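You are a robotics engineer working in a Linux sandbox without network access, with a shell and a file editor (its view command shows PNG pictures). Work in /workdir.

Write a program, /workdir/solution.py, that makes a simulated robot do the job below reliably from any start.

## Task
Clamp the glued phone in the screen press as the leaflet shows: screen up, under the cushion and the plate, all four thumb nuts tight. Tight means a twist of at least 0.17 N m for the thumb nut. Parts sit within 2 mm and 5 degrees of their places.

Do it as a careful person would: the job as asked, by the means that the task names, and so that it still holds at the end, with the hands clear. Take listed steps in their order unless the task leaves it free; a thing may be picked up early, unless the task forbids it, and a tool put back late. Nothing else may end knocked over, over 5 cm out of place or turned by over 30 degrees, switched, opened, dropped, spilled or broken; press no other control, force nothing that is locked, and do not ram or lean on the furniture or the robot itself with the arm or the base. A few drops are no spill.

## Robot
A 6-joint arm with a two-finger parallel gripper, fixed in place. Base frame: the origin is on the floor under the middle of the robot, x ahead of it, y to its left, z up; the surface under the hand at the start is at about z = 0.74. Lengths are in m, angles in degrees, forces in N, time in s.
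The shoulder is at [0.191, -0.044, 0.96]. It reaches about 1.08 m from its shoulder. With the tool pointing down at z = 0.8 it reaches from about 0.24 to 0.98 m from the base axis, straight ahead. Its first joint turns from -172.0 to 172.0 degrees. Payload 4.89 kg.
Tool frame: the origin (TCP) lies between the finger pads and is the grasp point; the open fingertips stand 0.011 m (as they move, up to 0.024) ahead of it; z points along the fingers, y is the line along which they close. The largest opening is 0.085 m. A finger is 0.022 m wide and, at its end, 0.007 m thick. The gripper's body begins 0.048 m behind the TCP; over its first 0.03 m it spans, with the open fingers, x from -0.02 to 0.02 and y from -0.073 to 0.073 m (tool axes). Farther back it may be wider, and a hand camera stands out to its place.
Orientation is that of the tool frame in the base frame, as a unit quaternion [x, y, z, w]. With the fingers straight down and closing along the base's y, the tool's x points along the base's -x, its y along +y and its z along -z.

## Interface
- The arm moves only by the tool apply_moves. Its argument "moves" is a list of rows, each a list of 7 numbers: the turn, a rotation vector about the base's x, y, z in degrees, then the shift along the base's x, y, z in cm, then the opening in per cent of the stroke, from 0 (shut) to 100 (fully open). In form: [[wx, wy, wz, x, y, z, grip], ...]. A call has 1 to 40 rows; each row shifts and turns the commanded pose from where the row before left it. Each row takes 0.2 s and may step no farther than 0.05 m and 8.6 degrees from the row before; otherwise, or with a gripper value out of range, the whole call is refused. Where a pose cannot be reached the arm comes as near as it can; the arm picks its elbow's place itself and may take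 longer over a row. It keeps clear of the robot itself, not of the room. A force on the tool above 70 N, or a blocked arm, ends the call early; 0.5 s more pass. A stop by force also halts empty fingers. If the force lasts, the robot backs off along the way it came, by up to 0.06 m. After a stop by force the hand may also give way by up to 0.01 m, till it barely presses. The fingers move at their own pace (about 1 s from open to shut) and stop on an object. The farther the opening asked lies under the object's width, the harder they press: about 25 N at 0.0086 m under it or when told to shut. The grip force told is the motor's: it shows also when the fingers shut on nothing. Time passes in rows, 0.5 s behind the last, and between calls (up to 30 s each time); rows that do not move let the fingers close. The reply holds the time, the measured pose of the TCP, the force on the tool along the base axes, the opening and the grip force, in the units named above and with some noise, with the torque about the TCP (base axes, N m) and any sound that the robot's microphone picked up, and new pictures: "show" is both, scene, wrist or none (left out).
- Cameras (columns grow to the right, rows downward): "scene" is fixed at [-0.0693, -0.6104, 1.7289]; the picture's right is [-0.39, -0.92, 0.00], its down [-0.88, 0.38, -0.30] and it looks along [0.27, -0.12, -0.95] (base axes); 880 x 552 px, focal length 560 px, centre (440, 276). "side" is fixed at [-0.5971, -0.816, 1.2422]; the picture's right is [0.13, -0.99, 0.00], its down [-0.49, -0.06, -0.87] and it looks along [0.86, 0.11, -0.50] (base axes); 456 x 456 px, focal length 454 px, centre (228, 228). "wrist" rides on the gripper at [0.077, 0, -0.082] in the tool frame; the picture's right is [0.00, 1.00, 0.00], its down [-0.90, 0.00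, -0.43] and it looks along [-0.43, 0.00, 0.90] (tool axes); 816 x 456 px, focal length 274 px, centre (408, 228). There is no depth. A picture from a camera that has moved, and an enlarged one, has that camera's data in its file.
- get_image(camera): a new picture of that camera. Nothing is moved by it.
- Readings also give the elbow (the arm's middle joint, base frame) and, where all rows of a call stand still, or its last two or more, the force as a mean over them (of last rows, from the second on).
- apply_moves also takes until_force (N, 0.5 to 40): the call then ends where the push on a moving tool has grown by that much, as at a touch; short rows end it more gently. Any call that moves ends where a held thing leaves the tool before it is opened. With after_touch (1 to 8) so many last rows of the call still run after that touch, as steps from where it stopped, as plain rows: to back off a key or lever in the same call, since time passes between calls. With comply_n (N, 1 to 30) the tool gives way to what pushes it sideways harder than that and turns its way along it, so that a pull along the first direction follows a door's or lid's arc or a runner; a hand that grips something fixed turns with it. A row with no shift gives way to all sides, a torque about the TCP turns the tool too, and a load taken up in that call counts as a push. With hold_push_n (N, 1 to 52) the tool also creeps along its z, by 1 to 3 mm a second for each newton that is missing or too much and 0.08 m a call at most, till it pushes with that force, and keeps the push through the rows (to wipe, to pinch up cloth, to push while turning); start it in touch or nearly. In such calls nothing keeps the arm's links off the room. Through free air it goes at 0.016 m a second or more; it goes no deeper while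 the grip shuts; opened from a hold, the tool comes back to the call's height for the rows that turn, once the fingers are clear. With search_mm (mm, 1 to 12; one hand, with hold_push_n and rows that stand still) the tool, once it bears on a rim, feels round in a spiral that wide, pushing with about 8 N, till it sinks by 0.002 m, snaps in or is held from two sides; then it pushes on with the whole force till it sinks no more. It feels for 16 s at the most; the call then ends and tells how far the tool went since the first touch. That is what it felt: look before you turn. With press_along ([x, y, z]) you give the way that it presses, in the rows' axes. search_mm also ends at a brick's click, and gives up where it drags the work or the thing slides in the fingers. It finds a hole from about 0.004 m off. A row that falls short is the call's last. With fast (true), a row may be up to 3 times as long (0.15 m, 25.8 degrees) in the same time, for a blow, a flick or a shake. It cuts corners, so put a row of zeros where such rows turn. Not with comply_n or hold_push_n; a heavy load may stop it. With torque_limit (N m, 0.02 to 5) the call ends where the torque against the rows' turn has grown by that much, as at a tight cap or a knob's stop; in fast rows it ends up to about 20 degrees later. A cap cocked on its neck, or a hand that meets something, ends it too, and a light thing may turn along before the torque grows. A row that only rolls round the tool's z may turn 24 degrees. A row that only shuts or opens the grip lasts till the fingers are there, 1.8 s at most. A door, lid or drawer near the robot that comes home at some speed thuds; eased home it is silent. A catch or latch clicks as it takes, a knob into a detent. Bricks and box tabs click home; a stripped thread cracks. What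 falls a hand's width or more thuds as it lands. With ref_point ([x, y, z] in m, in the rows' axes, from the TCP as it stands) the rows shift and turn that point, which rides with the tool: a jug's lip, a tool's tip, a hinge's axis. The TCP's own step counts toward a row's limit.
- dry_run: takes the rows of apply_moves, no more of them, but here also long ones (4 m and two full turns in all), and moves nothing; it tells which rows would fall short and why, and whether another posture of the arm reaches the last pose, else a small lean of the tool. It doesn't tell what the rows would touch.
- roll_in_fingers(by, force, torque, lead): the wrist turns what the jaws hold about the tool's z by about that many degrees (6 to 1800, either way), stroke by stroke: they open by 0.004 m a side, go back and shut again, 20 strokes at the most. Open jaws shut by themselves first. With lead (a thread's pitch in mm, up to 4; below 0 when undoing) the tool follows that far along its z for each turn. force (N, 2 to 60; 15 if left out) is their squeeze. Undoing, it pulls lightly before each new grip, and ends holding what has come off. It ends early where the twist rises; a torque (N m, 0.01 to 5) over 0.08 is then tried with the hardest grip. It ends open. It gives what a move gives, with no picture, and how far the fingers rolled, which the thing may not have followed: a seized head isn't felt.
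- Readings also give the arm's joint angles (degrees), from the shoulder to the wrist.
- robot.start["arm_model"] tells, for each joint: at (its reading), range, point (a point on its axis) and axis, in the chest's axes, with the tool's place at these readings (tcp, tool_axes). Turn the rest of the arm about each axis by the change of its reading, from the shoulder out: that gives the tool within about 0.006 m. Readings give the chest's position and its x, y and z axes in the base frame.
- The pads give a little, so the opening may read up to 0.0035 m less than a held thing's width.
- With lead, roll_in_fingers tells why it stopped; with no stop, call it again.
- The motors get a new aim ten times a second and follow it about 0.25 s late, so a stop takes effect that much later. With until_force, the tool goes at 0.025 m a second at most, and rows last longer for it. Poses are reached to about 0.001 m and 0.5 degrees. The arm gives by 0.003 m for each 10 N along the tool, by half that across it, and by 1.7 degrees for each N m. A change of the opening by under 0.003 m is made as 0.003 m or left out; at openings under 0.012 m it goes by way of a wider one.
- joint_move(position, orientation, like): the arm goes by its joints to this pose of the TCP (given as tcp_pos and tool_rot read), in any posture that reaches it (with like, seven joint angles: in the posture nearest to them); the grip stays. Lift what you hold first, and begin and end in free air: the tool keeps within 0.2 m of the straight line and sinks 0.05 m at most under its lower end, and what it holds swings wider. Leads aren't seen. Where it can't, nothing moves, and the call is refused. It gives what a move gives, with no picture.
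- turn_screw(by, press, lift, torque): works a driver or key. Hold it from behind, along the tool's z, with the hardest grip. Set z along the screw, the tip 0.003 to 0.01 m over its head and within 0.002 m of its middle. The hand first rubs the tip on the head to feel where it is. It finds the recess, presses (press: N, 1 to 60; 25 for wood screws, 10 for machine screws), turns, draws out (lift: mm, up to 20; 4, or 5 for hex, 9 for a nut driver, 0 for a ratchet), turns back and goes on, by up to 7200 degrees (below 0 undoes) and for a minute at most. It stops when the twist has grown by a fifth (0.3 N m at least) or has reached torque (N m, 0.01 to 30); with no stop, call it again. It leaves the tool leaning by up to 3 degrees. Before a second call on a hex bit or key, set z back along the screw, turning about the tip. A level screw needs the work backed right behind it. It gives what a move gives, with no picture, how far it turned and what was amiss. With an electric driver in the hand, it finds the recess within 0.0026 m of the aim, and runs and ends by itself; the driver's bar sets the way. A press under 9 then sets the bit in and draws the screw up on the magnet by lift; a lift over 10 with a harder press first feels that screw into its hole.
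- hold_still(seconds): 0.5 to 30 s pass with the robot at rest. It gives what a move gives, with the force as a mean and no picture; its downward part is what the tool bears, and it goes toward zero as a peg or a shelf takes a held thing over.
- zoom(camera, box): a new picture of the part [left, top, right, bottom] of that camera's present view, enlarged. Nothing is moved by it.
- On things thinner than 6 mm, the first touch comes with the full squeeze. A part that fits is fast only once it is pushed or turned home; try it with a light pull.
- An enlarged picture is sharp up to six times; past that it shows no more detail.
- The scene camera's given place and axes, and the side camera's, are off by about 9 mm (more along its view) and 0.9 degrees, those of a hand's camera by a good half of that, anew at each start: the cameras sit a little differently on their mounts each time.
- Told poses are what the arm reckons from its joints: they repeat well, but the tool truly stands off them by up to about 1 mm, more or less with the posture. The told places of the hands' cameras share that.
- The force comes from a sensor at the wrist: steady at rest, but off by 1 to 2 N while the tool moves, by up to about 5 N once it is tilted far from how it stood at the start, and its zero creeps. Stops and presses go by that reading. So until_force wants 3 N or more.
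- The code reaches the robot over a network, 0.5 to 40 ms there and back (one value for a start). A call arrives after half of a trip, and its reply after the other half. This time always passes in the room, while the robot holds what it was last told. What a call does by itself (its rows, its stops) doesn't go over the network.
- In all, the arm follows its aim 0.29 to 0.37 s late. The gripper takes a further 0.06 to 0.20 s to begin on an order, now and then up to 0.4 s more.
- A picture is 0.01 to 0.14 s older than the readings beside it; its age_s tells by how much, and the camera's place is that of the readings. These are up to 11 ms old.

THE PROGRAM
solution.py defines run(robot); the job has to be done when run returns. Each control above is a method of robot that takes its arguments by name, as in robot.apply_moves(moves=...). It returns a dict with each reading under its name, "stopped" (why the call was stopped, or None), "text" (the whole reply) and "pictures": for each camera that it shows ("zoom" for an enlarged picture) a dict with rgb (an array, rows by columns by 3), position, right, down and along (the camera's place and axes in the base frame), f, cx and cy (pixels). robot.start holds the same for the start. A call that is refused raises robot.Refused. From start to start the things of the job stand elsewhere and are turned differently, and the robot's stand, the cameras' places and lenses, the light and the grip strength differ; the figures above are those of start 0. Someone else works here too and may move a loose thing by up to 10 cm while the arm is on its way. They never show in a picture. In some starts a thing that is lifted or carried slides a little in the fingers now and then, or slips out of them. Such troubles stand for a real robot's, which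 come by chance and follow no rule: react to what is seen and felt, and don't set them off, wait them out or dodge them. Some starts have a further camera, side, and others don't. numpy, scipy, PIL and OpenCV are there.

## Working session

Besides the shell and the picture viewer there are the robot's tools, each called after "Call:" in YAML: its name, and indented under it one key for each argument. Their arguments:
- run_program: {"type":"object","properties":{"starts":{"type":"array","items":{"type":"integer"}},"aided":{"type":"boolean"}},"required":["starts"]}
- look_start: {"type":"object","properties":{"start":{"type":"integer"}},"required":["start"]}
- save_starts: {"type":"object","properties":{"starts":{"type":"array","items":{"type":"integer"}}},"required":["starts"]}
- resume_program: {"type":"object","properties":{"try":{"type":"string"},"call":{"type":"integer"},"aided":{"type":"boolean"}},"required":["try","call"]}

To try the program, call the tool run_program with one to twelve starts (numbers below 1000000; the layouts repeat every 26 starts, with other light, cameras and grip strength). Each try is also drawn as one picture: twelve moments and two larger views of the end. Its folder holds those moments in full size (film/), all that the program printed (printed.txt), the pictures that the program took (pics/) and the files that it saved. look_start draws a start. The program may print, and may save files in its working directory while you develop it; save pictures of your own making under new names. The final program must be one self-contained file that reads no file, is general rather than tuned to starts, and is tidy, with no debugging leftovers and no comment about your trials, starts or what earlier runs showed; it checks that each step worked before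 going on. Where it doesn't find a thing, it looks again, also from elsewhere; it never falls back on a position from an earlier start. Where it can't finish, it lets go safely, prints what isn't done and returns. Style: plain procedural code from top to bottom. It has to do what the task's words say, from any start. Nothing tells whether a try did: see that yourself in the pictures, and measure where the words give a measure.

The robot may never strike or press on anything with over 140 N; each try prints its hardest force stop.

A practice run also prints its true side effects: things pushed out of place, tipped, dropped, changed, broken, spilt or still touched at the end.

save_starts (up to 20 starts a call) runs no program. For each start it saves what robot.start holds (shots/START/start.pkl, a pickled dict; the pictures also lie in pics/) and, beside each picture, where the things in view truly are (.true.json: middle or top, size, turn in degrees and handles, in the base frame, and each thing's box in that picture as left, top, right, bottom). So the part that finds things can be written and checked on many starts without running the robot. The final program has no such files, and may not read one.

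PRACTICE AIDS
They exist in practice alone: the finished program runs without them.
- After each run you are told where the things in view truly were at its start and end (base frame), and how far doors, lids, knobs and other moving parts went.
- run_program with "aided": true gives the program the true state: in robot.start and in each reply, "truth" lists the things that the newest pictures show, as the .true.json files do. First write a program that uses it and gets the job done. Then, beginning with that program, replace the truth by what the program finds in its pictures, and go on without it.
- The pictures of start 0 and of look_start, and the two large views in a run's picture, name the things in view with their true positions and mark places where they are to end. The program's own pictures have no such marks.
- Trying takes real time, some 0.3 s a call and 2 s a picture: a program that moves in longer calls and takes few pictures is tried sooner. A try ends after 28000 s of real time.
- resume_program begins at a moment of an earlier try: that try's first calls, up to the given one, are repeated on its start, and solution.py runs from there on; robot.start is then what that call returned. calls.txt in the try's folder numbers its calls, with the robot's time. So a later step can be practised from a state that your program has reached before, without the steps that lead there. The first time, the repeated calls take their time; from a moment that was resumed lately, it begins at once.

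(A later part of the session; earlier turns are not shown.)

View /workdir/v/a.jpg

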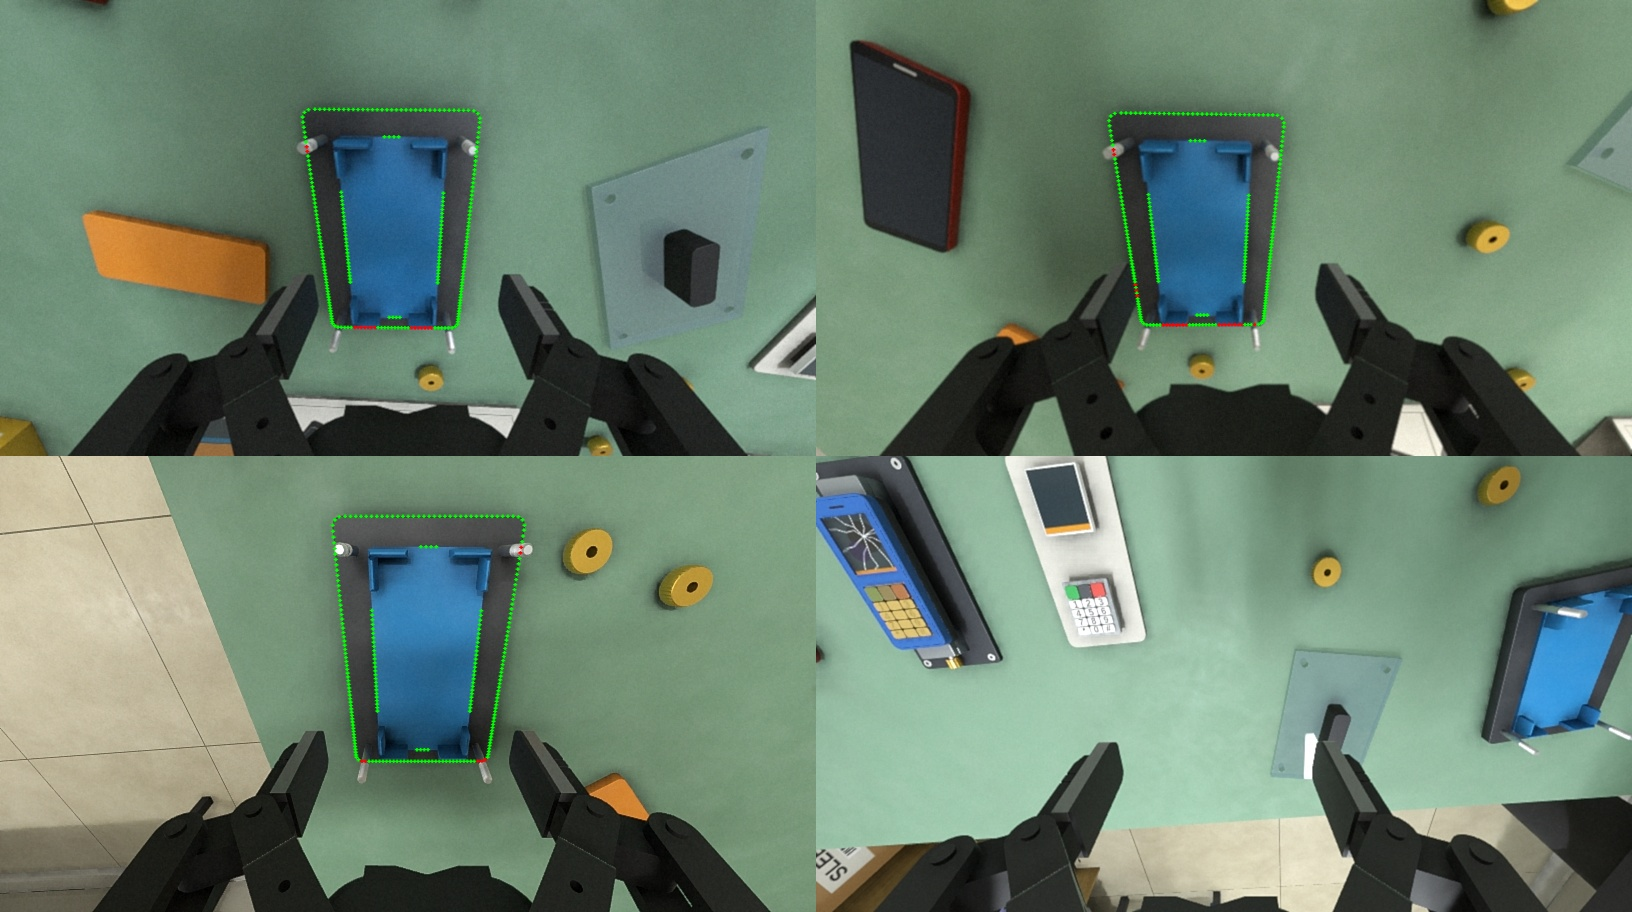

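```bash
cd /workdir && wc -l src/*.py && cat src/p1.py
```

```text
   56 src/dev.py
  248 src/p1.py
  373 src/p2.py
  291 src/p3.py
  516 src/p4.py
 1484 total
"""Clamp the glued phone in the screen press.

Phone, cushion and plate go into the press in the leaflet's order. The four
thumb nuts are then run down their studs and tightened crosswise.

Lengths are in metres and angles in degrees. A pose is a pair (position, axes);
a part's position is the middle of its underside, its x axis its long side.
"""
import cv2
import numpy as np
from scipy.ndimage import gaussian_filter1d, map_coordinates
from scipy.spatial.transform import Rotation

# ------------------------------------------------------------------ the parts

UP = np.array([0.0, 0.0, 1.0])
STUDS = [(0.0724, 0.0442), (-0.0724, -0.0442), (0.0724, -0.0442), (-0.0724, 0.0442)]
STUD_TOP = 0.053
PITCH = 0.001
FLAT = 30.0                 # a nut's rim has twelve flats
# Half length, half width and height.
SIZE = {"base": (0.09, 0.056, 0.053), "phone": (0.068, 0.0295, 0.010),
        "cushion": (0.068, 0.0295, 0.009), "plate": (0.086, 0.056, 0.032),
        "nut": (0.0125, 0.0125, 0.015)}
# Height of each part's underside over the bench, once it is in the press.
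SEAT = {"phone": 0.0168, "cushion": 0.0268, "plate": 0.0358, "nut": 0.0438}
NUT_ON_TIP = 0.0495
# Width between the pads, and the fingertips' height over the part's underside.
GRIP_WIDTH = {"phone": 0.059, "cushion": 0.058, "plate": 0.018, "nut": 0.025}
GRIP_HEIGHT = {"phone": 0.0012, "cushion": 0.0012, "plate": 0.011, "nut": 0.0035}
# The leaflets stand on boards that lean backwards.
BOARD_LENGTH, BOARD_LEAN = 0.306, 30.0

SNUG, TIGHT = 0.07, 0.18    # N m; the job asks for 0.17 at least

# ------------------------------------------------------------------ the robot

STROKE = 0.0853
UPPER_ARM, FOREARM, WRIST_SIDE, WRIST_LINK, HAND = 0.425, 0.392, 0.134, 0.1, 0.242
ROLL_LIMIT = 160.0          # working range of the last joint
TRAVEL = 0.105              # the TCP's height over the bench between places
MAST = (-0.075, -0.174)     # the camera mast on the robot's stand
TUCKED = [-10.0, 0.0, 100.0, 90.0, 90.0]    # joints 2 to 6 with the hand drawn in and high

state = {}


class Mishap(Exception):
    """A step didn't work."""


# ------------------------------------------------------------------- geometry

def direction(angle):
    return np.array([np.cos(np.radians(angle)), np.sin(np.radians(angle)), 0.0])


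def bearing(vector):
    return np.degrees(np.arctan2(vector[1], vector[0]))


def wrap(angle):
    return (angle + 180.0) % 360.0 - 180.0


def turned(vector):
    """The matrix of a rotation vector in degrees."""
    return Rotation.from_rotvec(vector, degrees=True).as_matrix()


def rotation_between(start, end):
    return Rotation.from_matrix(end @ start.T).as_rotvec(degrees=True)


def tipping(start, end):
    """The smallest rotation vector that takes one unit vector to another."""
    axis = np.cross(start, end)
    size = np.linalg.norm(axis)
    return axis / max(size, 1e-9) * np.degrees(np.arctan2(size, start @ end))


def tilt_of(pose):
    return np.linalg.norm(tipping(UP, pose[1][:, 2]))


def compose(outer, inner):
    return outer[0] + outer[1] @ inner[0], outer[1] @ inner[1]


def invert(pose):
    return -pose[1].T @ pose[0], pose[1].T


def shifted(pose, shift):
    return pose[0] + shift, pose[1]


def nudged(pose, change):
    """The pose moved in its own axes by three lengths and three angles (radians)."""
    return compose(pose, (change[:3], Rotation.from_rotvec(change[3:6]).as_matrix()))


def at_height(point, height):
    return np.array([point[0], point[1], state["bench"] + height])


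def lying(point, yaw, height=0.0):
    return at_height(point, height), turned(UP * yaw)


def apart(a, b):
    """Distance seen from above."""
    return np.hypot(a[0] - b[0], a[1] - b[1])


def tool_axes(heading, lean=0.0):
    """Fingers down, the camera's side towards heading; lean tips the fingers that way."""
    x = direction(heading)
    return np.stack([x, np.cross(-UP, x), -UP], 1) @ turned([0.0, lean, 0.0])


def finger_length(opening):
    """How far the fingertips stand ahead of the TCP."""
    return np.interp(opening, [0.025, 0.0384, 0.0584, 0.0724, STROKE],
                     [0.0241, 0.0228, 0.0197, 0.0158, 0.0109])


def corners(kind, pose):
    x, y, z = SIZE[kind]
    return [pose[0] + pose[1] @ [i * x, j * y, k * z] for i in (-1, 1) for j in (-1, 1) for k in (0, 1)]


def tool_pose():
    return np.array(state["reading"]["tcp_pos"]), Rotation.from_quat(state["reading"]["tool_rot"]).as_matrix()


def joints():
    return np.array(state["reading"]["joint angles"])


def height_of(pose):
    return pose[0][2] - state["bench"]


def yaw_of(pose):
    return bearing(pose[1][:, 0])


def stud_place(index, height=0.0):
    return compose(state["base"], (np.array([*STUDS[index], height]), np.eye(3)))[0]


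# -------------------------------------------------------- reach and clearance

def arm_for(pose):
    """First joint, last joint, stretch (shoulder to wrist) and balls that cover the arm."""
    position, axes = pose
    hub = state["hub"]
    wrist = position - HAND * axes[:, 2]
    swing = bearing(wrist - hub) - np.degrees(np.arcsin(min(1.0, WRIST_SIDE / apart(wrist, hub))))
    side = direction(swing + 90)
    link = np.cross(axes[:, 2], side)
    link /= np.linalg.norm(link)
    roll = np.degrees(np.arctan2(link @ axes[:, 1], -link @ axes[:, 0]))
    forearm_end = wrist - WRIST_LINK * link - WRIST_SIDE * side
    span = forearm_end - hub
    stretch = np.linalg.norm(span)
    along = min(UPPER_ARM, (stretch ** 2 + UPPER_ARM ** 2 - FOREARM ** 2) / (2 * stretch))
    elbow = hub + (along * span + np.sqrt(UPPER_ARM ** 2 - along ** 2) * np.cross(span, side)) / stretch
    balls = [(wrist, 0.062), (wrist - WRIST_LINK * link, 0.062), (forearm_end, 0.062), (elbow, 0.07)]
    balls += [(forearm_end + share * (elbow - forearm_end), 0.05) for share in (0.15, 0.3, 0.45, 0.6, 0.8)]
    for x, y, z, radius in ((0, 0, -0.16, 0.048), (0, 0, -0.09, 0.055), (0.077, 0, -0.082, 0.022),
                            (0, 0.055, -0.045, 0.022), (0, -0.055, -0.045, 0.022), (0, 0, 0, 0.02)):
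        balls.append((position + axes @ [x, y, z], radius))
    return swing, roll, stretch, balls


def board_distance(points):
    """Distance of points from the nearest leaflet board; what is under a board counts as in it."""
    nearest = np.full(len(points), 1.0)
    for foot, along, length, facing in state["boards"]:
        slope = UP * np.cos(np.radians(BOARD_LEAN)) - facing * np.sin(np.radians(BOARD_LEAN))
        normal = facing * np.cos(np.radians(BOARD_LEAN)) + UP * np.sin(np.radians(BOARD_LEAN))
        u, v, w = ((points - foot) @ axis for axis in (along, slope, normal))
        outside = [u - np.clip(u, 0, length), v - np.clip(v, 0, BOARD_LENGTH), np.maximum(w, 0)]
        nearest = np.minimum(nearest, np.linalg.norm(outside, axis=0))
    return nearest


def clearance(pose):
    """The room that the arm and what it holds have from the boards and the mast."""
    balls = arm_for(pose)[3]
    if state["held"]:
        kind, grip = state["held"]
        balls += [(corner, 0.0) for corner in corners(kind, compose(pose, grip))]
    centres, radii = map(np.array, zip(*balls))
    return np.min(np.minimum(board_distance(centres), apart(centres.T, MAST) - 0.015) - radii)


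def workable(pose):
    _, roll, stretch, _ = arm_for(pose)
    return abs(roll) < 171 and 0.2 < stretch < 0.808 and clearance(pose) > 0.012


def above(pose):
    return at_height(pose[0], TRAVEL), pose[1]


def approachable(pose):
    return workable(above(pose)) and workable(pose)


def with_roll(point, roll):
    """The upright tool pose at a point that has the last joint at this angle."""
    return point, tool_axes(arm_for((point, tool_axes(0)))[0] + 180 - roll)


def inward(point):
    """The level direction to where the arm works at ease: half stretched, and away from boards and mast."""
    easy = state["hub"] + 0.55 * direction(max(bearing(state["middle"] - state["hub"]), -70))
    return direction(bearing(easy + sum(0.08 * board[3] for board in state["boards"][:1]) - point))


def drawn_in(point, roll):
    """The upright pose with this roll that is nearest to the point and workable."""
    for back in np.arange(0, 0.4, 0.01):
        pose = with_roll(point + back * inward(point), roll)
        if workable(pose):
            return pose
    raise Mishap("a place is out of reach")


def effort(pose):
    """A cost for choosing among poses: little roll from here, much room from the boards."""
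    roll = abs(arm_for(pose)[1] - joints()[6])
    return roll / 360 + 40 * max(0.0, 0.04 - clearance(pose))


def pose_at(angles):
    """The tool's pose for these joint angles."""
    model, chest = state["robot"].start["arm_model"], state["chest"]
    pose = np.array(model["tcp"]), Rotation.from_matrix(np.array(model["tool_axes"]).T).as_matrix()
    for angle, at, point, axis in reversed(list(zip(angles, model["at"], model["point"], model["axis"]))):
        turn = turned(np.array(axis) * (angle - at))
        pose = compose((point - turn @ point, turn), pose)
    return compose(chest, pose)
```

```bash
cd /workdir && cat src/p2.py
```

```text
# ------------------------------------------------------------------- pictures

def picture_from(data):
    axes = np.stack([data["right"], data["down"], data["along"]], 1).astype(float)
    return {"rgb": data["rgb"].astype(np.float32), "size": np.array(data["rgb"].shape[1::-1]),
            "f": data["f"], "centre": np.array([data["cx"], data["cy"]]),
            "pose": (np.array(data["position"], float), Rotation.from_matrix(axes).as_matrix())}


def scene_picture():
    picture = picture_from(state["robot"].get_image(camera="scene")["pictures"]["scene"])
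    picture["pose"] = shifted(picture["pose"], state["scene_error"])
    picture["arm"] = arm_for(tool_pose())[3]
    return picture


def camera_at(tool):
    """The hand camera as it truly stands with the tool at this pose."""
    return dict(state["lens"], tool=tool, opening=state["reading"]["gripper_width"],
                pose=nudged(compose(tool, state["mount"]), state["mount_error"]))


def wrist_picture(points=None):
    """A picture from the hand, enlarged so that it just holds the points if any are given."""
    if points is None:
        data = state["robot"].get_image(camera="wrist")["pictures"]["wrist"]
    else:
        size = state["lens"]["size"]
        pixels = np.clip(project(camera_at(tool_pose()), np.array(points))[0], 0, size)
        half = size * np.clip(np.max((np.ptp(pixels, axis=0) + 30) / size), 1 / 5, 1) / 2
        middle = np.clip((pixels.min(0) + pixels.max(0)) / 2, half, size - half)
        box = [int(round(value)) for value in (*(middle - half), *(middle + half))]
        data = state["robot"].zoom(camera="wrist", box=box)["pictures"]["zoom"]
    picture = picture_from(data)
    camera = camera_at(compose(picture["pose"], invert(state["mount"])))
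    return dict(picture, tool=camera["tool"], opening=camera["opening"], pose=camera["pose"])


def project(picture, points):
    """Pixel places and depths of points."""
    local = (points - picture["pose"][0]) @ picture["pose"][1]
    depth = np.maximum(local[..., 2], 1e-3)
    return picture["centre"] + picture["f"] * local[..., :2] / depth[..., None], depth


def in_view(picture, points):
    """Which points lie in the picture and are not hidden by the robot or by what it holds."""
    pixels, _ = project(picture, points)
    seen = np.all((pixels > 3) & (pixels < picture["size"] - 3), -1)
    eye = picture["pose"][0]
    rays = points - eye
    for centre, radius in picture.get("arm", []):
        seen &= np.linalg.norm(np.cross(rays, centre - eye), axis=-1) > \
            (radius + 0.025) * np.linalg.norm(rays, axis=-1)
    if "tool" in picture:
        position, axes = picture["tool"]
        start, way = (eye - position) @ axes, rays @ axes
        gap, tip = picture["opening"] / 2, finger_length(picture["opening"])
        for x in (0.011, 0.0, -0.011):
            share = (x - start[0]) / np.minimum(way[..., 0], -1e-6)
            y, z = np.abs(start[1] + share * way[..., 1]), start[2] + share * way[..., 2]
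            outer = gap + np.interp(z, [-0.04, -0.015, 0.008, tip], [0.075, 0.035, 0.016, 0.010])
            finger = (z < tip + 0.002) & (y > gap - 0.0005) & (y < outer)
            seen &= (share > 1) | ~(finger | (z < -0.036))
    if "held" in picture:
        kind, (position, axes) = picture["held"]
        start, way = (eye - position) @ axes, rays @ axes
        for z in (0.0, 0.01):
            spot = start[:2] + way[..., :2] * ((z - start[2]) / way[..., 2:])
            seen &= np.any(np.abs(spot) > np.array(SIZE[kind][:2]) + 0.002, -1)
    return seen


# ----------------------------------------------------- finding parts by colour

def ramp(value, zero, one):
    return np.clip((value - zero) / (one - zero), 0, 1).astype(np.float32)


def colour_layers(picture):
    """How well each pixel fits each material. Colours are taken relative to the green bench."""
    if "layers" not in picture:
        level = np.log(cv2.GaussianBlur(picture["rgb"], (0, 0), 1.0) + 12)
        red, blue, light = level[..., 0] - level[..., 1], level[..., 2] - level[..., 1], level[..., 1]
        bench = (red + blue < -0.2) & (red < -0.05) & (blue < -0.06) & (blue > -0.4) & (light > np.log(50))
        if not bench.any():
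            bench[:] = True
        red, blue, light = (part - np.median(part[bench]) for part in (red, blue, light))

        def near(r, b, full, none):
            return ramp(np.hypot(red - r, blue - b), none, full)

        grey = ramp(red + blue, 0.14, 0.22) * near(0.17, 0.21, 0.25, 0.35)
        white = near(0.2, 0.16, 0.09, 0.13) * ramp(light, -0.25, -0.1)
        glare = near(0.22, -0.2, 0.32, 0.45) * ramp(red, 0.08, 0.14) * ramp(light, 0.15, 0.3) * (1 - 0.25 * white)
        picture["layers"] = {
            "bench": near(0.0, -0.005, 0.06, 0.10) * ramp(light, -1.3, -1.0),
            "glass": np.maximum(near(0.03, 0.125, 0.06, 0.10) * ramp(light, -0.7, -0.5), 0.8 * white),
            "white": white,
            "dark": grey * ramp(light, -0.15, -0.35),
            "blue": near(-0.54, 0.52, 0.3, 0.45),
            "orange": near(0.68, -0.72, 0.22, 0.32),
            "brass": np.maximum(near(0.37, -0.62, 0.22, 0.32), glare),
            "tinted": ramp(red - blue, 0.04, 0.10) * ramp(red, 0.12, 0.2)}
    return picture["layers"]


def top_view(picture, middle, half, cell, height):
    """Grid points on a level plane, which of them are seen, and a function that maps a layer on them."""
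    steps = np.arange(-half, half + cell / 2, cell)
    x, y = np.meshgrid(middle[0] + steps, middle[1] + steps)
    points = np.stack([x, y, np.full_like(x, state["bench"] + height)], -1)
    pixels = np.clip(project(picture, points)[0] - 0.5, -9, 9999).astype(np.float32)
    eye = picture["pose"][0]
    seen = in_view(picture, points) & (np.hypot(x - eye[0], y - eye[1]) < 1.5 * (eye[2] - points[..., 2]))
    return points, seen, lambda layer: cv2.remap(layer, pixels, None, cv2.INTER_LINEAR) * seen


def pattern_for(kind, layers):
    """A part's look from above: the height to view it at, and bands (layer, inner, outer half size)."""
    def around(own):
        return np.maximum(layers["bench"], 0.62 * (1 - np.maximum(own, layers["white"])))

    if kind == "nut":
        return 0.011, [(layers["brass"], (0.003, 0.003), (0.0115, 0.0115)),
                       (around(np.maximum(layers["brass"], layers["orange"])), (0.017, 0.017), (0.026, 0.026))]
    if kind == "plate":
        return 0.02, [(layers["dark"], (0, 0), (0.028, 0.009)),
                      (np.maximum(layers["glass"], 0.6 * (1 - layers["dark"])), (0.033, 0.014), (0.07, 0.042))]
    if kind == "base":
        core = layers[("blue", "dark", "orange", "tinted")[min(len(state["done"]), 3)]]
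        return 0.02, [(np.minimum(1.2 * core, 1), (0, 0), (0.066, 0.028)),
                      (1 - layers["bench"], (0.074, 0.036), (0.088, 0.054)),
                      (around(layers["dark"]), (0.096, 0.062), (0.11, 0.076))]
    own = layers["dark" if kind == "phone" else "orange"]
    return 0.007, [(own, (0, 0), (0.067, 0.0285)), (around(own), (0.071, 0.033), (0.082, 0.044))]


def sightings(picture, kind, middle, half, lift=0.0):
    """Places near middle where the picture shows such a part so far over the bench, as (score, pose)."""
    cell = 0.002 if half < 0.3 else 0.003
    height, bands = pattern_for(kind, colour_layers(picture))
    points, seen, mapped = top_view(picture, middle, half + SIZE[kind][0], cell, height + lift)
    views = [mapped(layer) for layer, _, _ in bands]
    reach = int(np.hypot(*bands[-1][2]) / cell) + 1
    x, y = np.meshgrid(*[np.arange(-reach, reach + 1) * cell] * 2)
    best, best_yaw = np.zeros(seen.shape, np.float32), np.zeros(seen.shape)
    for yaw in [0] if kind == "nut" else range(0, 180, 5):
        c, s, _ = direction(yaw)
        u, v = (np.hypot(x, y),) * 2 if kind == "nut" else (np.abs(c * x + s * y), np.abs(c * y - s * x))
        score = 1.0
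        for view, (_, inner, outer) in zip(views, bands):
            band = (u < outer[0]) & (v < outer[1]) & ((u >= inner[0]) | (v >= inner[1]))
            kernel = (band / band.sum()).astype(np.float32)
            mean, share = (cv2.filter2D(image, -1, kernel, borderType=cv2.BORDER_CONSTANT)
                           for image in (view, seen.astype(np.float32)))
            score = score * mean / np.maximum(share, 0.75)
        best_yaw[score > best] = yaw
        best = np.maximum(best, score)
    found = []
    while best.max() > 0.42 and len(found) < 12:
        peak = np.unravel_index(best.argmax(), best.shape)
        if on_open_bench(points[peak]):
            found.append((best[peak], lying(points[peak], best_yaw[peak], lift)))
        best[apart(points.transpose(2, 0, 1), points[peak]) < 1.5 * SIZE[kind][0]] = 0
    return found


def on_open_bench(point):
    """Within the bench's outline and not where a leaflet's drawings appear."""
    for foot, along, length, facing in state["boards"]:
        behind, offset = (foot - point) @ facing, (point - foot) @ along
        if behind > 0.005 and -0.3 * behind < offset < length + 0.3 * behind:
            return False
    return cv2.pointPolygonTest(state["outline"], (float(point[0]), float(point[1])), False) > 0


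def scene_middle(picture):
    eye, axes = picture["pose"]
    return eye + axes[:, 2] * (state["bench"] - eye[2]) / axes[2, 2]


def longest_run(points, cell):
    """The longest unbroken straight run among the points: their indices in order, and its direction."""
    run, way = [], None
    for angle in range(180):
        along, across = points @ direction(angle), points @ direction(angle + 90)
        counts, levels = np.histogram(across, np.arange(across.min(), across.max() + 3 * cell, cell))
        line = np.flatnonzero(np.abs(across - levels[np.argmax(counts[1:] + counts[:-1]) + 1]) < 1.3 * cell)
        line = line[np.argsort(along[line])]
        piece = max(np.split(line, np.flatnonzero(np.diff(along[line]) > 0.06) + 1), key=len)
        if len(piece) > len(run):
            run, way = piece, direction(angle)
    return run, way


def survey_bench(picture):
    """Notes the bench's outline and the foot lines of the leaflet boards that face the work."""
    cell, middle, layers = 0.004, scene_middle(picture), colour_layers(picture)
    points, seen, mapped = top_view(picture, middle, 0.8, cell, 0.0)
    bench = cv2.morphologyEx((mapped(layers["bench"]) > 0.5).astype(np.uint8), cv2.MORPH_OPEN, np.ones((5, 5)))
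    _, labels, stats, _ = cv2.connectedComponentsWithStats(bench)
    bench = (stats[labels, cv2.CC_STAT_AREA] * cell ** 2 > 0.02) & (bench > 0)
    if not bench.any():
        raise Mishap("the scene camera doesn't show the bench")
    state["outline"] = cv2.convexHull(points[bench][:, :2].astype(np.float32))
    white = cv2.morphologyEx((mapped(layers["white"]) > 0.5).astype(np.uint8), cv2.MORPH_CLOSE, np.ones((5, 5)))
    border = (white > cv2.erode(white, np.ones((3, 3)))) & (cv2.dilate(bench.astype(np.uint8), np.ones((9, 9))) > 0)
    left, boards = points[border], []
    while len(left) > 25:
        run, along = longest_run(left, cell)
        if len(run) < 22:
            break
        foot, facing = left[run[0]], np.cross(UP, along)
        length = (left[run[-1]] - foot) @ along
        foot = foot + facing * np.mean((left[run] - foot) @ facing)
        u, v = np.meshgrid(np.linspace(0.1, 0.9, 20) * length, np.linspace(0.01, 0.16, 16))

        def behind(image, way):
            cells = (foot + u[..., None] * along - v[..., None] * way - points[0, 0]) / cell
            return map_coordinates(image.astype(float), [cells[..., 1], cells[..., 0]], order=0).sum()

        if behind(bench, facing) > behind(bench, -facing):
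            facing = -facing
        in_line = not boards or (facing @ boards[0][3] > 0.85 and (foot - boards[0][0]) @ boards[0][3] < 0.17)
        if in_line and behind(white, facing) > 0.3 * behind(seen, facing):
            boards.append((foot - 0.01 * along, along, length + 0.02, facing))
        left = np.delete(left, run, 0)
    state["boards"] = boards


def note_clutter(picture):
    """Updates the map of what covers the bench."""
    _, seen, mapped = top_view(picture, state["middle"], 0.7, 0.005, 0.0)
    state["clutter"][seen] = mapped(1 - colour_layers(picture)["bench"])[seen]


def clutter_at(points):
    cells = (np.asarray(points)[..., :2] - state["middle"][:2] + 0.7) / 0.005
    return ramp(map_coordinates(state["clutter"], [cells[..., 1], cells[..., 0]], order=1, cval=1.0), 0.4, 0.8)


# ------------------------------------------------------ fitting parts by edges

# Weights on red, green and blue, and on their logarithms, whose differences shadows don't change.
DARK, GREY, BLACK = (0, -1, 0, 0, 0, 0), (0, 0, 0, 1, -2, 1), (0, -0.3, 0, 0.5, -1.2, 0.5)
BLUE, NOT_BLUE = (-0.7, 0, 0.7, 0, 0, 0), (0.3, -0.3, -0.7, 0, 0, 0)
BRASS, NOT_BRASS = (0.88, 0, -0.45, 0, 0, 0), (-0.88, 0, 0.45, 0, 0, 0)
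ORANGE, GLASS, STEEL = (0.7, -0.35, -0.35, 0, 0, 0), (0, -0.5, 1.3, 0, 0, 0), (1, 0, -0.3, 0, 0, 0)


def rim(half_x, half_y, radius, low, top, colour, keep=None, gap=0.003):
    """Samples round a rounded block, one a row: x, y, outward normal, low and top height, and
    the colour weights that fall on leaving the block. A low of nan leaves out the near side."""
    rows = []
    for quarter in range(4):
        out, along = direction(90 * quarter)[:2], direction(90 * quarter + 90)[:2]
        depth, length = (half_x, half_y) if quarter % 2 == 0 else (half_y, half_x)
        for offset in np.arange(-(length - radius) + gap / 2, length - radius, gap):
            rows.append([*(depth * out + offset * along), *out])
        count = int(np.pi / 2 * radius / gap)
        for angle in (np.arange(count) + 0.5) * 90 / max(count, 1):
            normal = direction(90 * quarter + angle)[:2]
            rows.append([*((depth - radius) * out + (length - radius) * along + radius * normal), *normal])
    return np.array([[*row, low, top, *colour] for row in rows if keep is None or keep(*row[:2])])


SLAB = rim(0.0897, 0.0557, 0.006, 0.0113, 0.0131, GREY)
HANDLE = rim(0.0279, 0.0089, 0.004, 0.008, 0.0313, DARK, gap=0.002)
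EDGES = {
    "base": np.vstack([SLAB, rim(0.0741, 0.0351, 0.002, 0.016, 0.017, BLUE,
                                 keep=lambda x, y: abs(x) < 0.04 or abs(y) < 0.007)]),
    "phone": rim(0.0677, 0.029, 0.006, 0.001, 0.0095, BLACK),
    "cushion": rim(0.0678, 0.0293, 0.006, 0.0005, 0.0088, ORANGE),
    "plate": np.vstack([HANDLE, rim(0.0859, 0.0557, 0.001, np.nan, 0.008, GLASS, gap=0.004)]),
    "nut": np.vstack([rim(0.00315, 0.00315, 0.00315, 0.015, 0.015, NOT_BRASS, gap=0.0008),
                      rim(0.01175, 0.01175, 0.01175, np.nan, 0.0147, BRASS, gap=0.0015)])}
STUD = rim(0.003, 0.003, 0.003, STUD_TOP - 0.002, STUD_TOP - 0.002, STEEL, gap=0.0008)
# The parts as they show in the press, and the press as it shows with 0 to 3 parts in it.
SEATED = dict(EDGES, phone=rim(0.0677, 0.029, 0.006, 0.001, 0.0095, NOT_BLUE))
PRESS = [EDGES["base"], SLAB, SLAB, EDGES["plate"] + SEAT["plate"] * np.isin(range(12), (4, 5))]

# How far a fit may stray along and about the part's axes (metres and radians).
ON_BENCH = np.array([0.02, 0.02, 1e-5, 1e-5, 1e-5, 0.2])
ANYWHERE = np.array([0.02, 0.02, 0.02, 0.15, 0.15, 0.2])
IN_HAND = np.array([0.006, 0.001, 0.002, 0.01, 0.1, 0.02])
NUT_IN_HAND = np.array([0.006, 0.001, 0.002, 0.003, 0.006, 1e-5])
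NEAR_SEAT = np.array([0.005, 0.005, 0.003, 0.02, 0.02, 0.1])
ON_STUD = np.array([0.01, 0.01, 0.0003, 1e-5, 1e-5, 1e-5])


def mark_edges(picture, edges, pose, reach):
    """Looks across each visible edge sample, up to reach, for the step in colour.
    Gives the samples (part's axes), the pixels found, the way across, which were found
    and which lie on the part's ends."""
    eye = compose(invert(pose), picture["pose"])[0]
    near_side = np.sum((eye[:2] - edges[:, :2]) * edges[:, 2:4], 1) > 0
    samples = np.column_stack([edges[:, :2], np.where(near_side, edges[:, 4], edges[:, 5])])
    use = np.isfinite(samples[:, 2])
    use[use] = in_view(picture, pose[0] + samples[use] @ pose[1].T)
    edges, samples = edges[use], samples[use]
    ends = np.abs(edges[:, 2]) > np.abs(edges[:, 3])
    if len(samples) < 6:
        return samples, samples[:, :2], samples[:, :2], np.zeros_like(ends), ends
    points = pose[0] + samples @ pose[1].T
    pixels, depth = project(picture, points)
    along = project(picture, points + 1e-4 * (edges[:, [3, 2]] * [-1, 1]) @ pose[1][:, :2].T)[0] - pixels
    along /= np.linalg.norm(along, axis=1, keepdims=True)
    across = along[:, ::-1] * [-1, 1]
    span = np.clip(reach * picture["f"] / depth, 1.5, 80)
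    steps = np.arange(-np.ceil(span.max()) - 4, np.ceil(span.max()) + 4.1, 0.5)
    grid = pixels[:, None, None] + steps[None, :, None, None] * across[:, None, None] + \
        np.arange(-3, 4)[None, None, :, None] * along[:, None, None]
    colours = cv2.remap(picture["rgb"], (grid.reshape(len(grid), -1, 2) - 0.5).astype(np.float32), None,
                        cv2.INTER_LINEAR, borderMode=cv2.BORDER_REPLICATE)
    colours = colours.reshape(*grid.shape[:3], 3).mean(2)
    profile = np.einsum("nsc,nc->ns", np.dstack([colours, 100 * np.log(colours + 12)]), edges[:, 6:])
    fall = -2 * gaussian_filter1d(profile, 2.0, axis=1, order=1)
    peaks = (fall >= np.roll(fall, 1, 1)) & (fall > np.roll(fall, -1, 1)) & (np.abs(steps) <= span[:, None])
    rating = np.where(peaks & (fall > 1.8), np.sqrt(np.abs(fall)) * (1 - 0.5 * (steps / span[:, None]) ** 2), 0)
    rows, best = np.arange(len(rating)), np.clip(rating.argmax(1), 1, len(steps) - 2)
    before, top, after = (fall[rows, best + k] for k in (-1, 0, 1))
    offset = steps[best] + 0.25 * np.clip((after - before) / np.maximum(2 * top - before - after, 1e-6), -1, 1)
    return samples, pixels + offset[:, None] * across, across, rating.max(1) > 0, ends


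def edge_misfit(picture, pose, marks):
    """How far, in metres, each edge that was found lies from where the pose puts it."""
    samples, pixels, across, found, _ = marks
    expected, depth = project(picture, pose[0] + samples[found] @ pose[1].T)
    return np.sum((expected - pixels[found]) * across[found], 1) * depth / picture["f"]


def solve(misfit, values, slack, scale, trust=30):
    """Robust least squares. The values keep near zero within slack; the misfits count as trust readings."""
    for _ in range(5):
        errors = misfit(values)
        slopes = np.stack([(misfit(values + 1e-6 * unit) - errors) / 1e-6 for unit in np.eye(len(values))], 1)
        weights = trust / max(len(errors), 1) / 0.0003 ** 2 / (1 + (errors / scale) ** 2) ** 2
        values = values - np.linalg.solve(slopes.T * weights @ slopes + np.diag(slack ** -2),
                                          slopes.T * weights @ errors + values / slack ** 2)
    return values


def fit(picture, edges, guess, slack, reach):
    """Fits the edges to the picture from a guess that is right to within reach.
    Gives the pose and the share of the visible edges that agree with it; ends count as much as sides."""
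    change = np.zeros(6)
    while True:
        marks = mark_edges(picture, edges, nudged(guess, change), reach)
        if marks[3].sum() < 6:
            return guess, 0.0
        change = solve(lambda values: edge_misfit(picture, nudged(guess, values), marks), change, slack, reach / 2)
        if reach < 0.001:
            break
        reach *= 0.6
    pose = nudged(guess, change)
    grain = np.linalg.norm(pose[0] - picture["pose"][0]) / picture["f"]
    agree, ends = marks[3].copy(), marks[4]
    agree[marks[3]] = np.abs(edge_misfit(picture, pose, marks)) < 0.0003 + 0.4 * grain
    return pose, np.sqrt(np.prod([agree[group].sum() / max(group.sum(), 6) for group in (ends, ~ends)]))


def fit_around(picture, edges, guess, slack, reach):
    """Like fit, but as long as little agrees it also starts from places round the guess."""
    best = fit(picture, edges, guess, slack, reach)
    for angle in (0, 180, 90, 270, 45, 225, 135, 315):
        if best[1] < 0.75:
            other = fit(picture, edges, shifted(guess, 1.5 * reach * direction(yaw_of(guess) + angle)), slack, reach)
            best = other if other[1] > best[1] + 0.05 else best
    return best
```

```bash
cd /workdir && cat src/p3.py
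```

```text
# --------------------------------------------------------------------- motion

STILL = [np.zeros(6)] * 2


def send(rows, **options):
    """Runs rows of a turn and a shift. Gives why the arm stopped early, if it did."""
    grip = float(np.clip(100 * state["opening"] / STROKE, 0, 100))
    for first in range(0, len(rows), 40):
        moves = [[*map(float, row[:3]), *map(float, 100 * row[3:]), grip] for row in rows[first:first + 40]]
        state["reading"] = state["robot"].apply_moves(moves=moves, **options)
        if state["held"] and not holds(state["held"][0]):
            kind, state["held"] = state["held"][0], None
            state["seen"][kind].insert(0, lying(tool_pose()[0], yaw_of(tool_pose())))
            raise Mishap(f"the {kind} slipped out of the fingers")
        if state["reading"]["stopped"]:
            break
    return state["reading"]["stopped"]


def holds(kind):
    return state["reading"]["gripper_width"] > GRIP_WIDTH[kind] - 0.006


def set_opening(opening):
    state["opening"] = opening
    send(STILL[:1])


def rows_through(poses):
    poses = [tool_pose(), *poses]
    return [np.r_[rotation_between(a[1], b[1]), b[0] - a[0]] for a, b in zip(poses, poses[1:])]


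def route(end, pace, bulge=np.zeros(3)):
    """Poses from here to the end, a row apart. The heading turns the way that the last joint allows."""
    start = tool_pose()
    leans = [tipping(-UP, pose[1][:, 2]) for pose in (start, end)]
    headings = [bearing(turned(-lean) @ pose[1][:, 0]) for lean, pose in zip(leans, (start, end))]
    swing, roll = arm_for(end)[:2]
    turn = headings[1] - headings[0]
    turn += 360 * round((wrap(swing - joints()[0]) - (roll - joints()[6]) - turn) / 360)
    length = np.linalg.norm(end[0] - start[0]) + np.pi * np.linalg.norm(bulge)
    count = int(max(length / pace, (abs(turn) + np.linalg.norm(leans[1] - leans[0])) / 8)) + 1
    return [(start[0] + share * (end[0] - start[0]) + np.sin(np.pi * share) * bulge,
             turned(leans[0] + share * (leans[1] - leans[0])) @ tool_axes(headings[0] + share * turn))
            for share in np.arange(1, count + 1) / count]


def go(end):
    """Moves through free air to a pose, round the boards if need be, and comes to rest there."""
    pace = 0.03 if state["held"] else 0.045
    room = min(0.015, clearance(tool_pose()), clearance(end)) - 0.003
    for bulge in (0.0, 0.04, 0.08, 0.13, 0.2):
        poses = route(end, pace, bulge * inward((end[0] + tool_pose()[0]) / 2))
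        if min(map(clearance, poses)) > room:
            break
    for _ in range(3):
        stopped = send(rows_through(poses) + STILL)
        if stopped:
            raise Mishap(f"the arm was stopped: {stopped}")
        here = tool_pose()
        if np.linalg.norm(here[0] - end[0]) < 0.002 and np.linalg.norm(rotation_between(here[1], end[1])) < 2:
            return
        poses = route(end, pace)
    raise Mishap("the arm doesn't reach a pose")


def rise():
    if height_of(tool_pose()) < TRAVEL - 0.004:
        send(rows_through(route(above(tool_pose()), 0.015 if state["held"] else 0.03)))


def travel(end):
    rise()
    go(end)


def feel_towards(end, step, force=4.0):
    """Moves slowly to a pose. Tells whether the hand met something on the way."""
    return bool(send(rows_through(route(end, step)), until_force=force))


def swing_to(swing):
    """Draws the hand in, high over the bench, and turns the first joint to this angle."""
    if height_of(tool_pose()) < 0.19:
        travel(drawn_in(at_height(tool_pose()[0], 0.2), np.clip(joints()[6], -ROLL_LIMIT, ROLL_LIMIT)))
    stations = [[joints()[0], *TUCKED, joints()[6]]]
    if joints()[1] < -45:
        # An arm that is bent over backwards has room to unfold only when it points ahead.
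        stations = [[0.0, *joints()[1:]], [0.0, *TUCKED, 0.0]]
    for end in [*stations, [max(swing, -85.0), *TUCKED, 0.0]]:
        start = joints()
        count = int(np.max(np.abs(end - start)[:6]) / 35) + 1
        for angles in np.linspace(start, end, count + 1)[1:]:
            position, axes = pose_at(angles)
            state["reading"] = state["robot"].joint_move(
                position=position.tolist(), orientation=Rotation.from_matrix(axes).as_quat().tolist(),
                like=angles.tolist())


# -------------------------------------------------------------------- looking

def edges_of(kind):
    return PRESS[len(state["done"])] if kind == "base" else EDGES[kind]


def measure(picture, kind, guess, reach):
    """The pose of a part that lies near the guess, and the share of its edges that agree.
    It keeps the guess's height and tilt unless the picture plainly tells otherwise."""
    flat, share = fit_around(picture, edges_of(kind), guess, ON_BENCH, reach)
    pose = flat
    for start in (guess, flat):
        if share < 0.75:
            free, free_share = fit(picture, edges_of(kind), start, ANYWHERE, reach)
            if free_share > share + 0.15 and min(corner[2] for corner in corners(kind, free)) > state["bench"] - 0.01:
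                tipped = np.linalg.norm(tipping(flat[1][:, 2], free[1][:, 2])) > 3
                pose, share = free if tipped or free[0][2] > flat[0][2] + 0.003 or height_of(flat) > 0.003 else flat, \
                    free_share
    return pose, share


def spot(picture, kind, near):
    """The pose of a part of this kind that a picture from the hand shows near a pose, or None.
    A part that has slipped out of the fingers may lie on top of something."""
    best, best_share = None, 0.55
    for lift in (0.0,) if kind == "base" else (0.0, 0.017, 0.03, 0.044):
        found = sorted(sightings(picture, kind, near[0], 0.14, lift),
                       key=lambda item: 2 * apart(item[1][0], near[0]) - item[0])
        for guess in [pose for _, pose in found[:4]] + [near] * (lift == 0):
            pose, share = measure(picture, kind, guess, 0.004 if kind == "nut" else 0.009)
            if share > best_share and not (kind == "nut" and on_stud(pose)):
                best, best_share = pose, share
                if share > (0.66 if abs(pose[0][2] - guess[0][2]) < 0.003 and lift == 0 else 0.9):
                    return best
    return best


def on_stud(pose):
    return any(apart(pose[0], stud_place(index)) < 0.012 for index in range(4) if state["heights"][index])


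def views_of(kind, pose):
    """Workable tool poses over the part, or as near as can be, that let the hand camera see it; the best first."""
    points = np.array(corners(kind, pose))
    for back in np.arange(0, 0.4, 0.02):
        point = at_height(pose[0] + back * inward(pose[0]), TRAVEL + back / 3)
        turns = (0, 180) if back == 0 and kind != "nut" else range(0, 360, 30)
        views = [view for view in ((point, tool_axes(yaw_of(pose) + turn)) for turn in turns) if workable(view)]
        if views:
            return sorted(views, key=lambda view: effort(view) - 2 * in_view(camera_at(view), points).mean())
    return []


def look_from(view, points=None):
    """A picture from the open hand at this pose."""
    rise()
    state["opening"] = STROKE
    go(view)
    return wrist_picture(points)


def scan_scene(picture, kinds):
    note_clutter(picture)
    for kind in kinds:
        found = sightings(picture, kind, state["middle"], 0.5)
        state["seen"][kind] = [pose for score, pose in found if score > 0.7 * found[0][0]][:6]


def places_to_look(kind):
    """Where the part was seen last, then where the scene camera shows it as the arm
    moves aside, then where the hand camera shows it from high over the bench."""
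    aside = [bearing(state["middle"] - state["hub"]) - 18 + turn for turn in (45, -45)]
    for swing in [None, joints()[0], *aside]:
        if swing in aside:
            if not clear_of_wall(pose_at([swing, *TUCKED, 0.0])):
                continue
            swing_to(swing)
        if swing is not None:
            scan_scene(scene_picture(), [kind])
        while state["seen"][kind]:
            yield state["seen"][kind].pop(0)
    for angle in range(0, 360, 72):
        travel(drawn_in(at_height(state["middle"] + 0.2 * direction(angle), 0.2), 0.0))
        for _, pose in sightings(wrist_picture(), kind, tool_pose()[0], 0.29)[:2]:
            yield pose


def clear_of_wall(pose):
    """The wall runs behind the boards."""
    return all((centre - foot) @ facing > radius - 0.15
               for foot, _, _, facing in state["boards"][:1] for centre, radius in arm_for(pose)[3])


def find(kind):
    """Brings the empty hand over such a part and gives the part's pose."""
    tried = []
    for guess in places_to_look(kind):
        views = [view for view in views_of(kind, guess) if not any(
            apart(guess[0], place) < 0.04 and abs(wrap(yaw_of(view) - heading)) < 100 for place, heading in tried)]
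        if not views:
            continue
        tried.append((guess[0], yaw_of(views[0])))
        picture = look_from(views[0])
        note_clutter(picture)
        pose = spot(picture, kind, guess)
        if pose:
            state["seen"][kind] = [other for other in state["seen"][kind] if apart(other[0], pose[0]) > 0.022]
            state["seen"][kind].insert(0, pose)
            return pose
    raise Mishap(f"the {kind} can't be found")


def note_base(pose):
    """Keeps the press's pose, with its studs numbered as before."""
    yaw = yaw_of(pose)
    if state["base"] and abs(wrap(yaw - yaw_of(state["base"]))) > 90:
        yaw += 180
    state["base"] = lying(pose[0], yaw)
    state["seen"]["base"] = [state["base"]]


def look_at_press(other_side=False):
    """Measures the press from above with the empty hand, wherever it now stands. Gives the picture."""
    for _ in range(3):
        views = views_of("base", state["base"])
        if not views:
            raise Mishap("the press is out of reach")
        picture = look_from(views[-1 if other_side else 0], corners("base", state["base"]))
        pose, share = fit_around(picture, edges_of("base"), state["base"], ON_BENCH, 0.006)
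        if share > (0.35 if apart(pose[0], state["base"][0]) < 0.002 else 0.6):
            note_base(pose)
            return picture
        note_base(find("base"))
    raise Mishap("the press can't be measured")


def calibrate():
    """Finds how the hand camera truly sits, the bench's height and the press's pose, from
    four views of the press and a light touch on its pad."""
    first_guess = state["seen"]["base"][:1]
    note_base(find("base"))
    views = []
    for roll, offset, height in ((0, (0, 0), 0.14), (120, (-0.02, 0.05), 0.1),
                                 (-30, (-0.02, -0.05), 0.1), (-120, (0, 0), 0.1)):
        middle = with_roll(at_height(state["base"][0], height), roll)
        travel(drawn_in(middle[0] + middle[1][:, :2] @ offset, roll))
        picture = wrist_picture(corners("base", state["base"]))
        pose, share = fit_around(picture, EDGES["base"], state["base"], ANYWHERE, 0.009)
        if share < 0.5:
            raise Mishap("the press isn't where it was seen")
        views.append((picture, mark_edges(picture, EDGES["base"], pose, 0.001)))
    solve_mount(views)
    for guess in first_guess:
        if apart(guess[0], state["base"][0]) < 0.03:
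            state["scene_error"] = state["scene_error"] + state["base"][0] - guess[0]
    touch = drawn_in(at_height(state["base"][0], TRAVEL), joints()[6])
    if apart(touch[0], state["base"][0]) < 0.015:
        state["opening"] = 0.0
        go(touch)
        pad = SEAT["phone"] + finger_length(0.0)
        go((at_height(touch[0], pad + 0.04), touch[1]))
        if feel_towards((at_height(touch[0], pad + 0.008), touch[1]), 0.003) or \
                not feel_towards((at_height(touch[0], pad - 0.008), touch[1]), 0.001):
            raise Mishap("the press's pad isn't at the height where it was seen")
        send(STILL)
        state["bench"] = tool_pose()[0][2] - pad + 0.0003 * state["reading"]["contact_force"][2]
        solve_mount(views)


def solve_mount(views):
    """Fits the camera's seat and the press's pose to all the views at once."""
    base = lying(state["base"][0], yaw_of(state["base"]))

    def base_for(values):
        return nudged(base, np.r_[values[6:8], 0, 0, 0, values[8]])

    def misfits(values):
        return [edge_misfit(dict(picture, pose=nudged(compose(picture["tool"], state["mount"]), values[:6])),
                            base_for(values), marks) for picture, marks in views]

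    values = np.zeros(9)
    for scale in (0.01, 0.002, 0.0006):
        values = solve(lambda trial: np.concatenate(misfits(trial)), values,
                       np.array([0.004] * 3 + [0.009] * 3 + [0.02, 0.02, 0.1]), scale, trust=120)
    if max(np.median(np.abs(errors)) for errors in misfits(values)) > 0.0007:
        raise Mishap("the views of the press don't agree")
    state["mount_error"] = values[:6]
    note_base(base_for(values))
```

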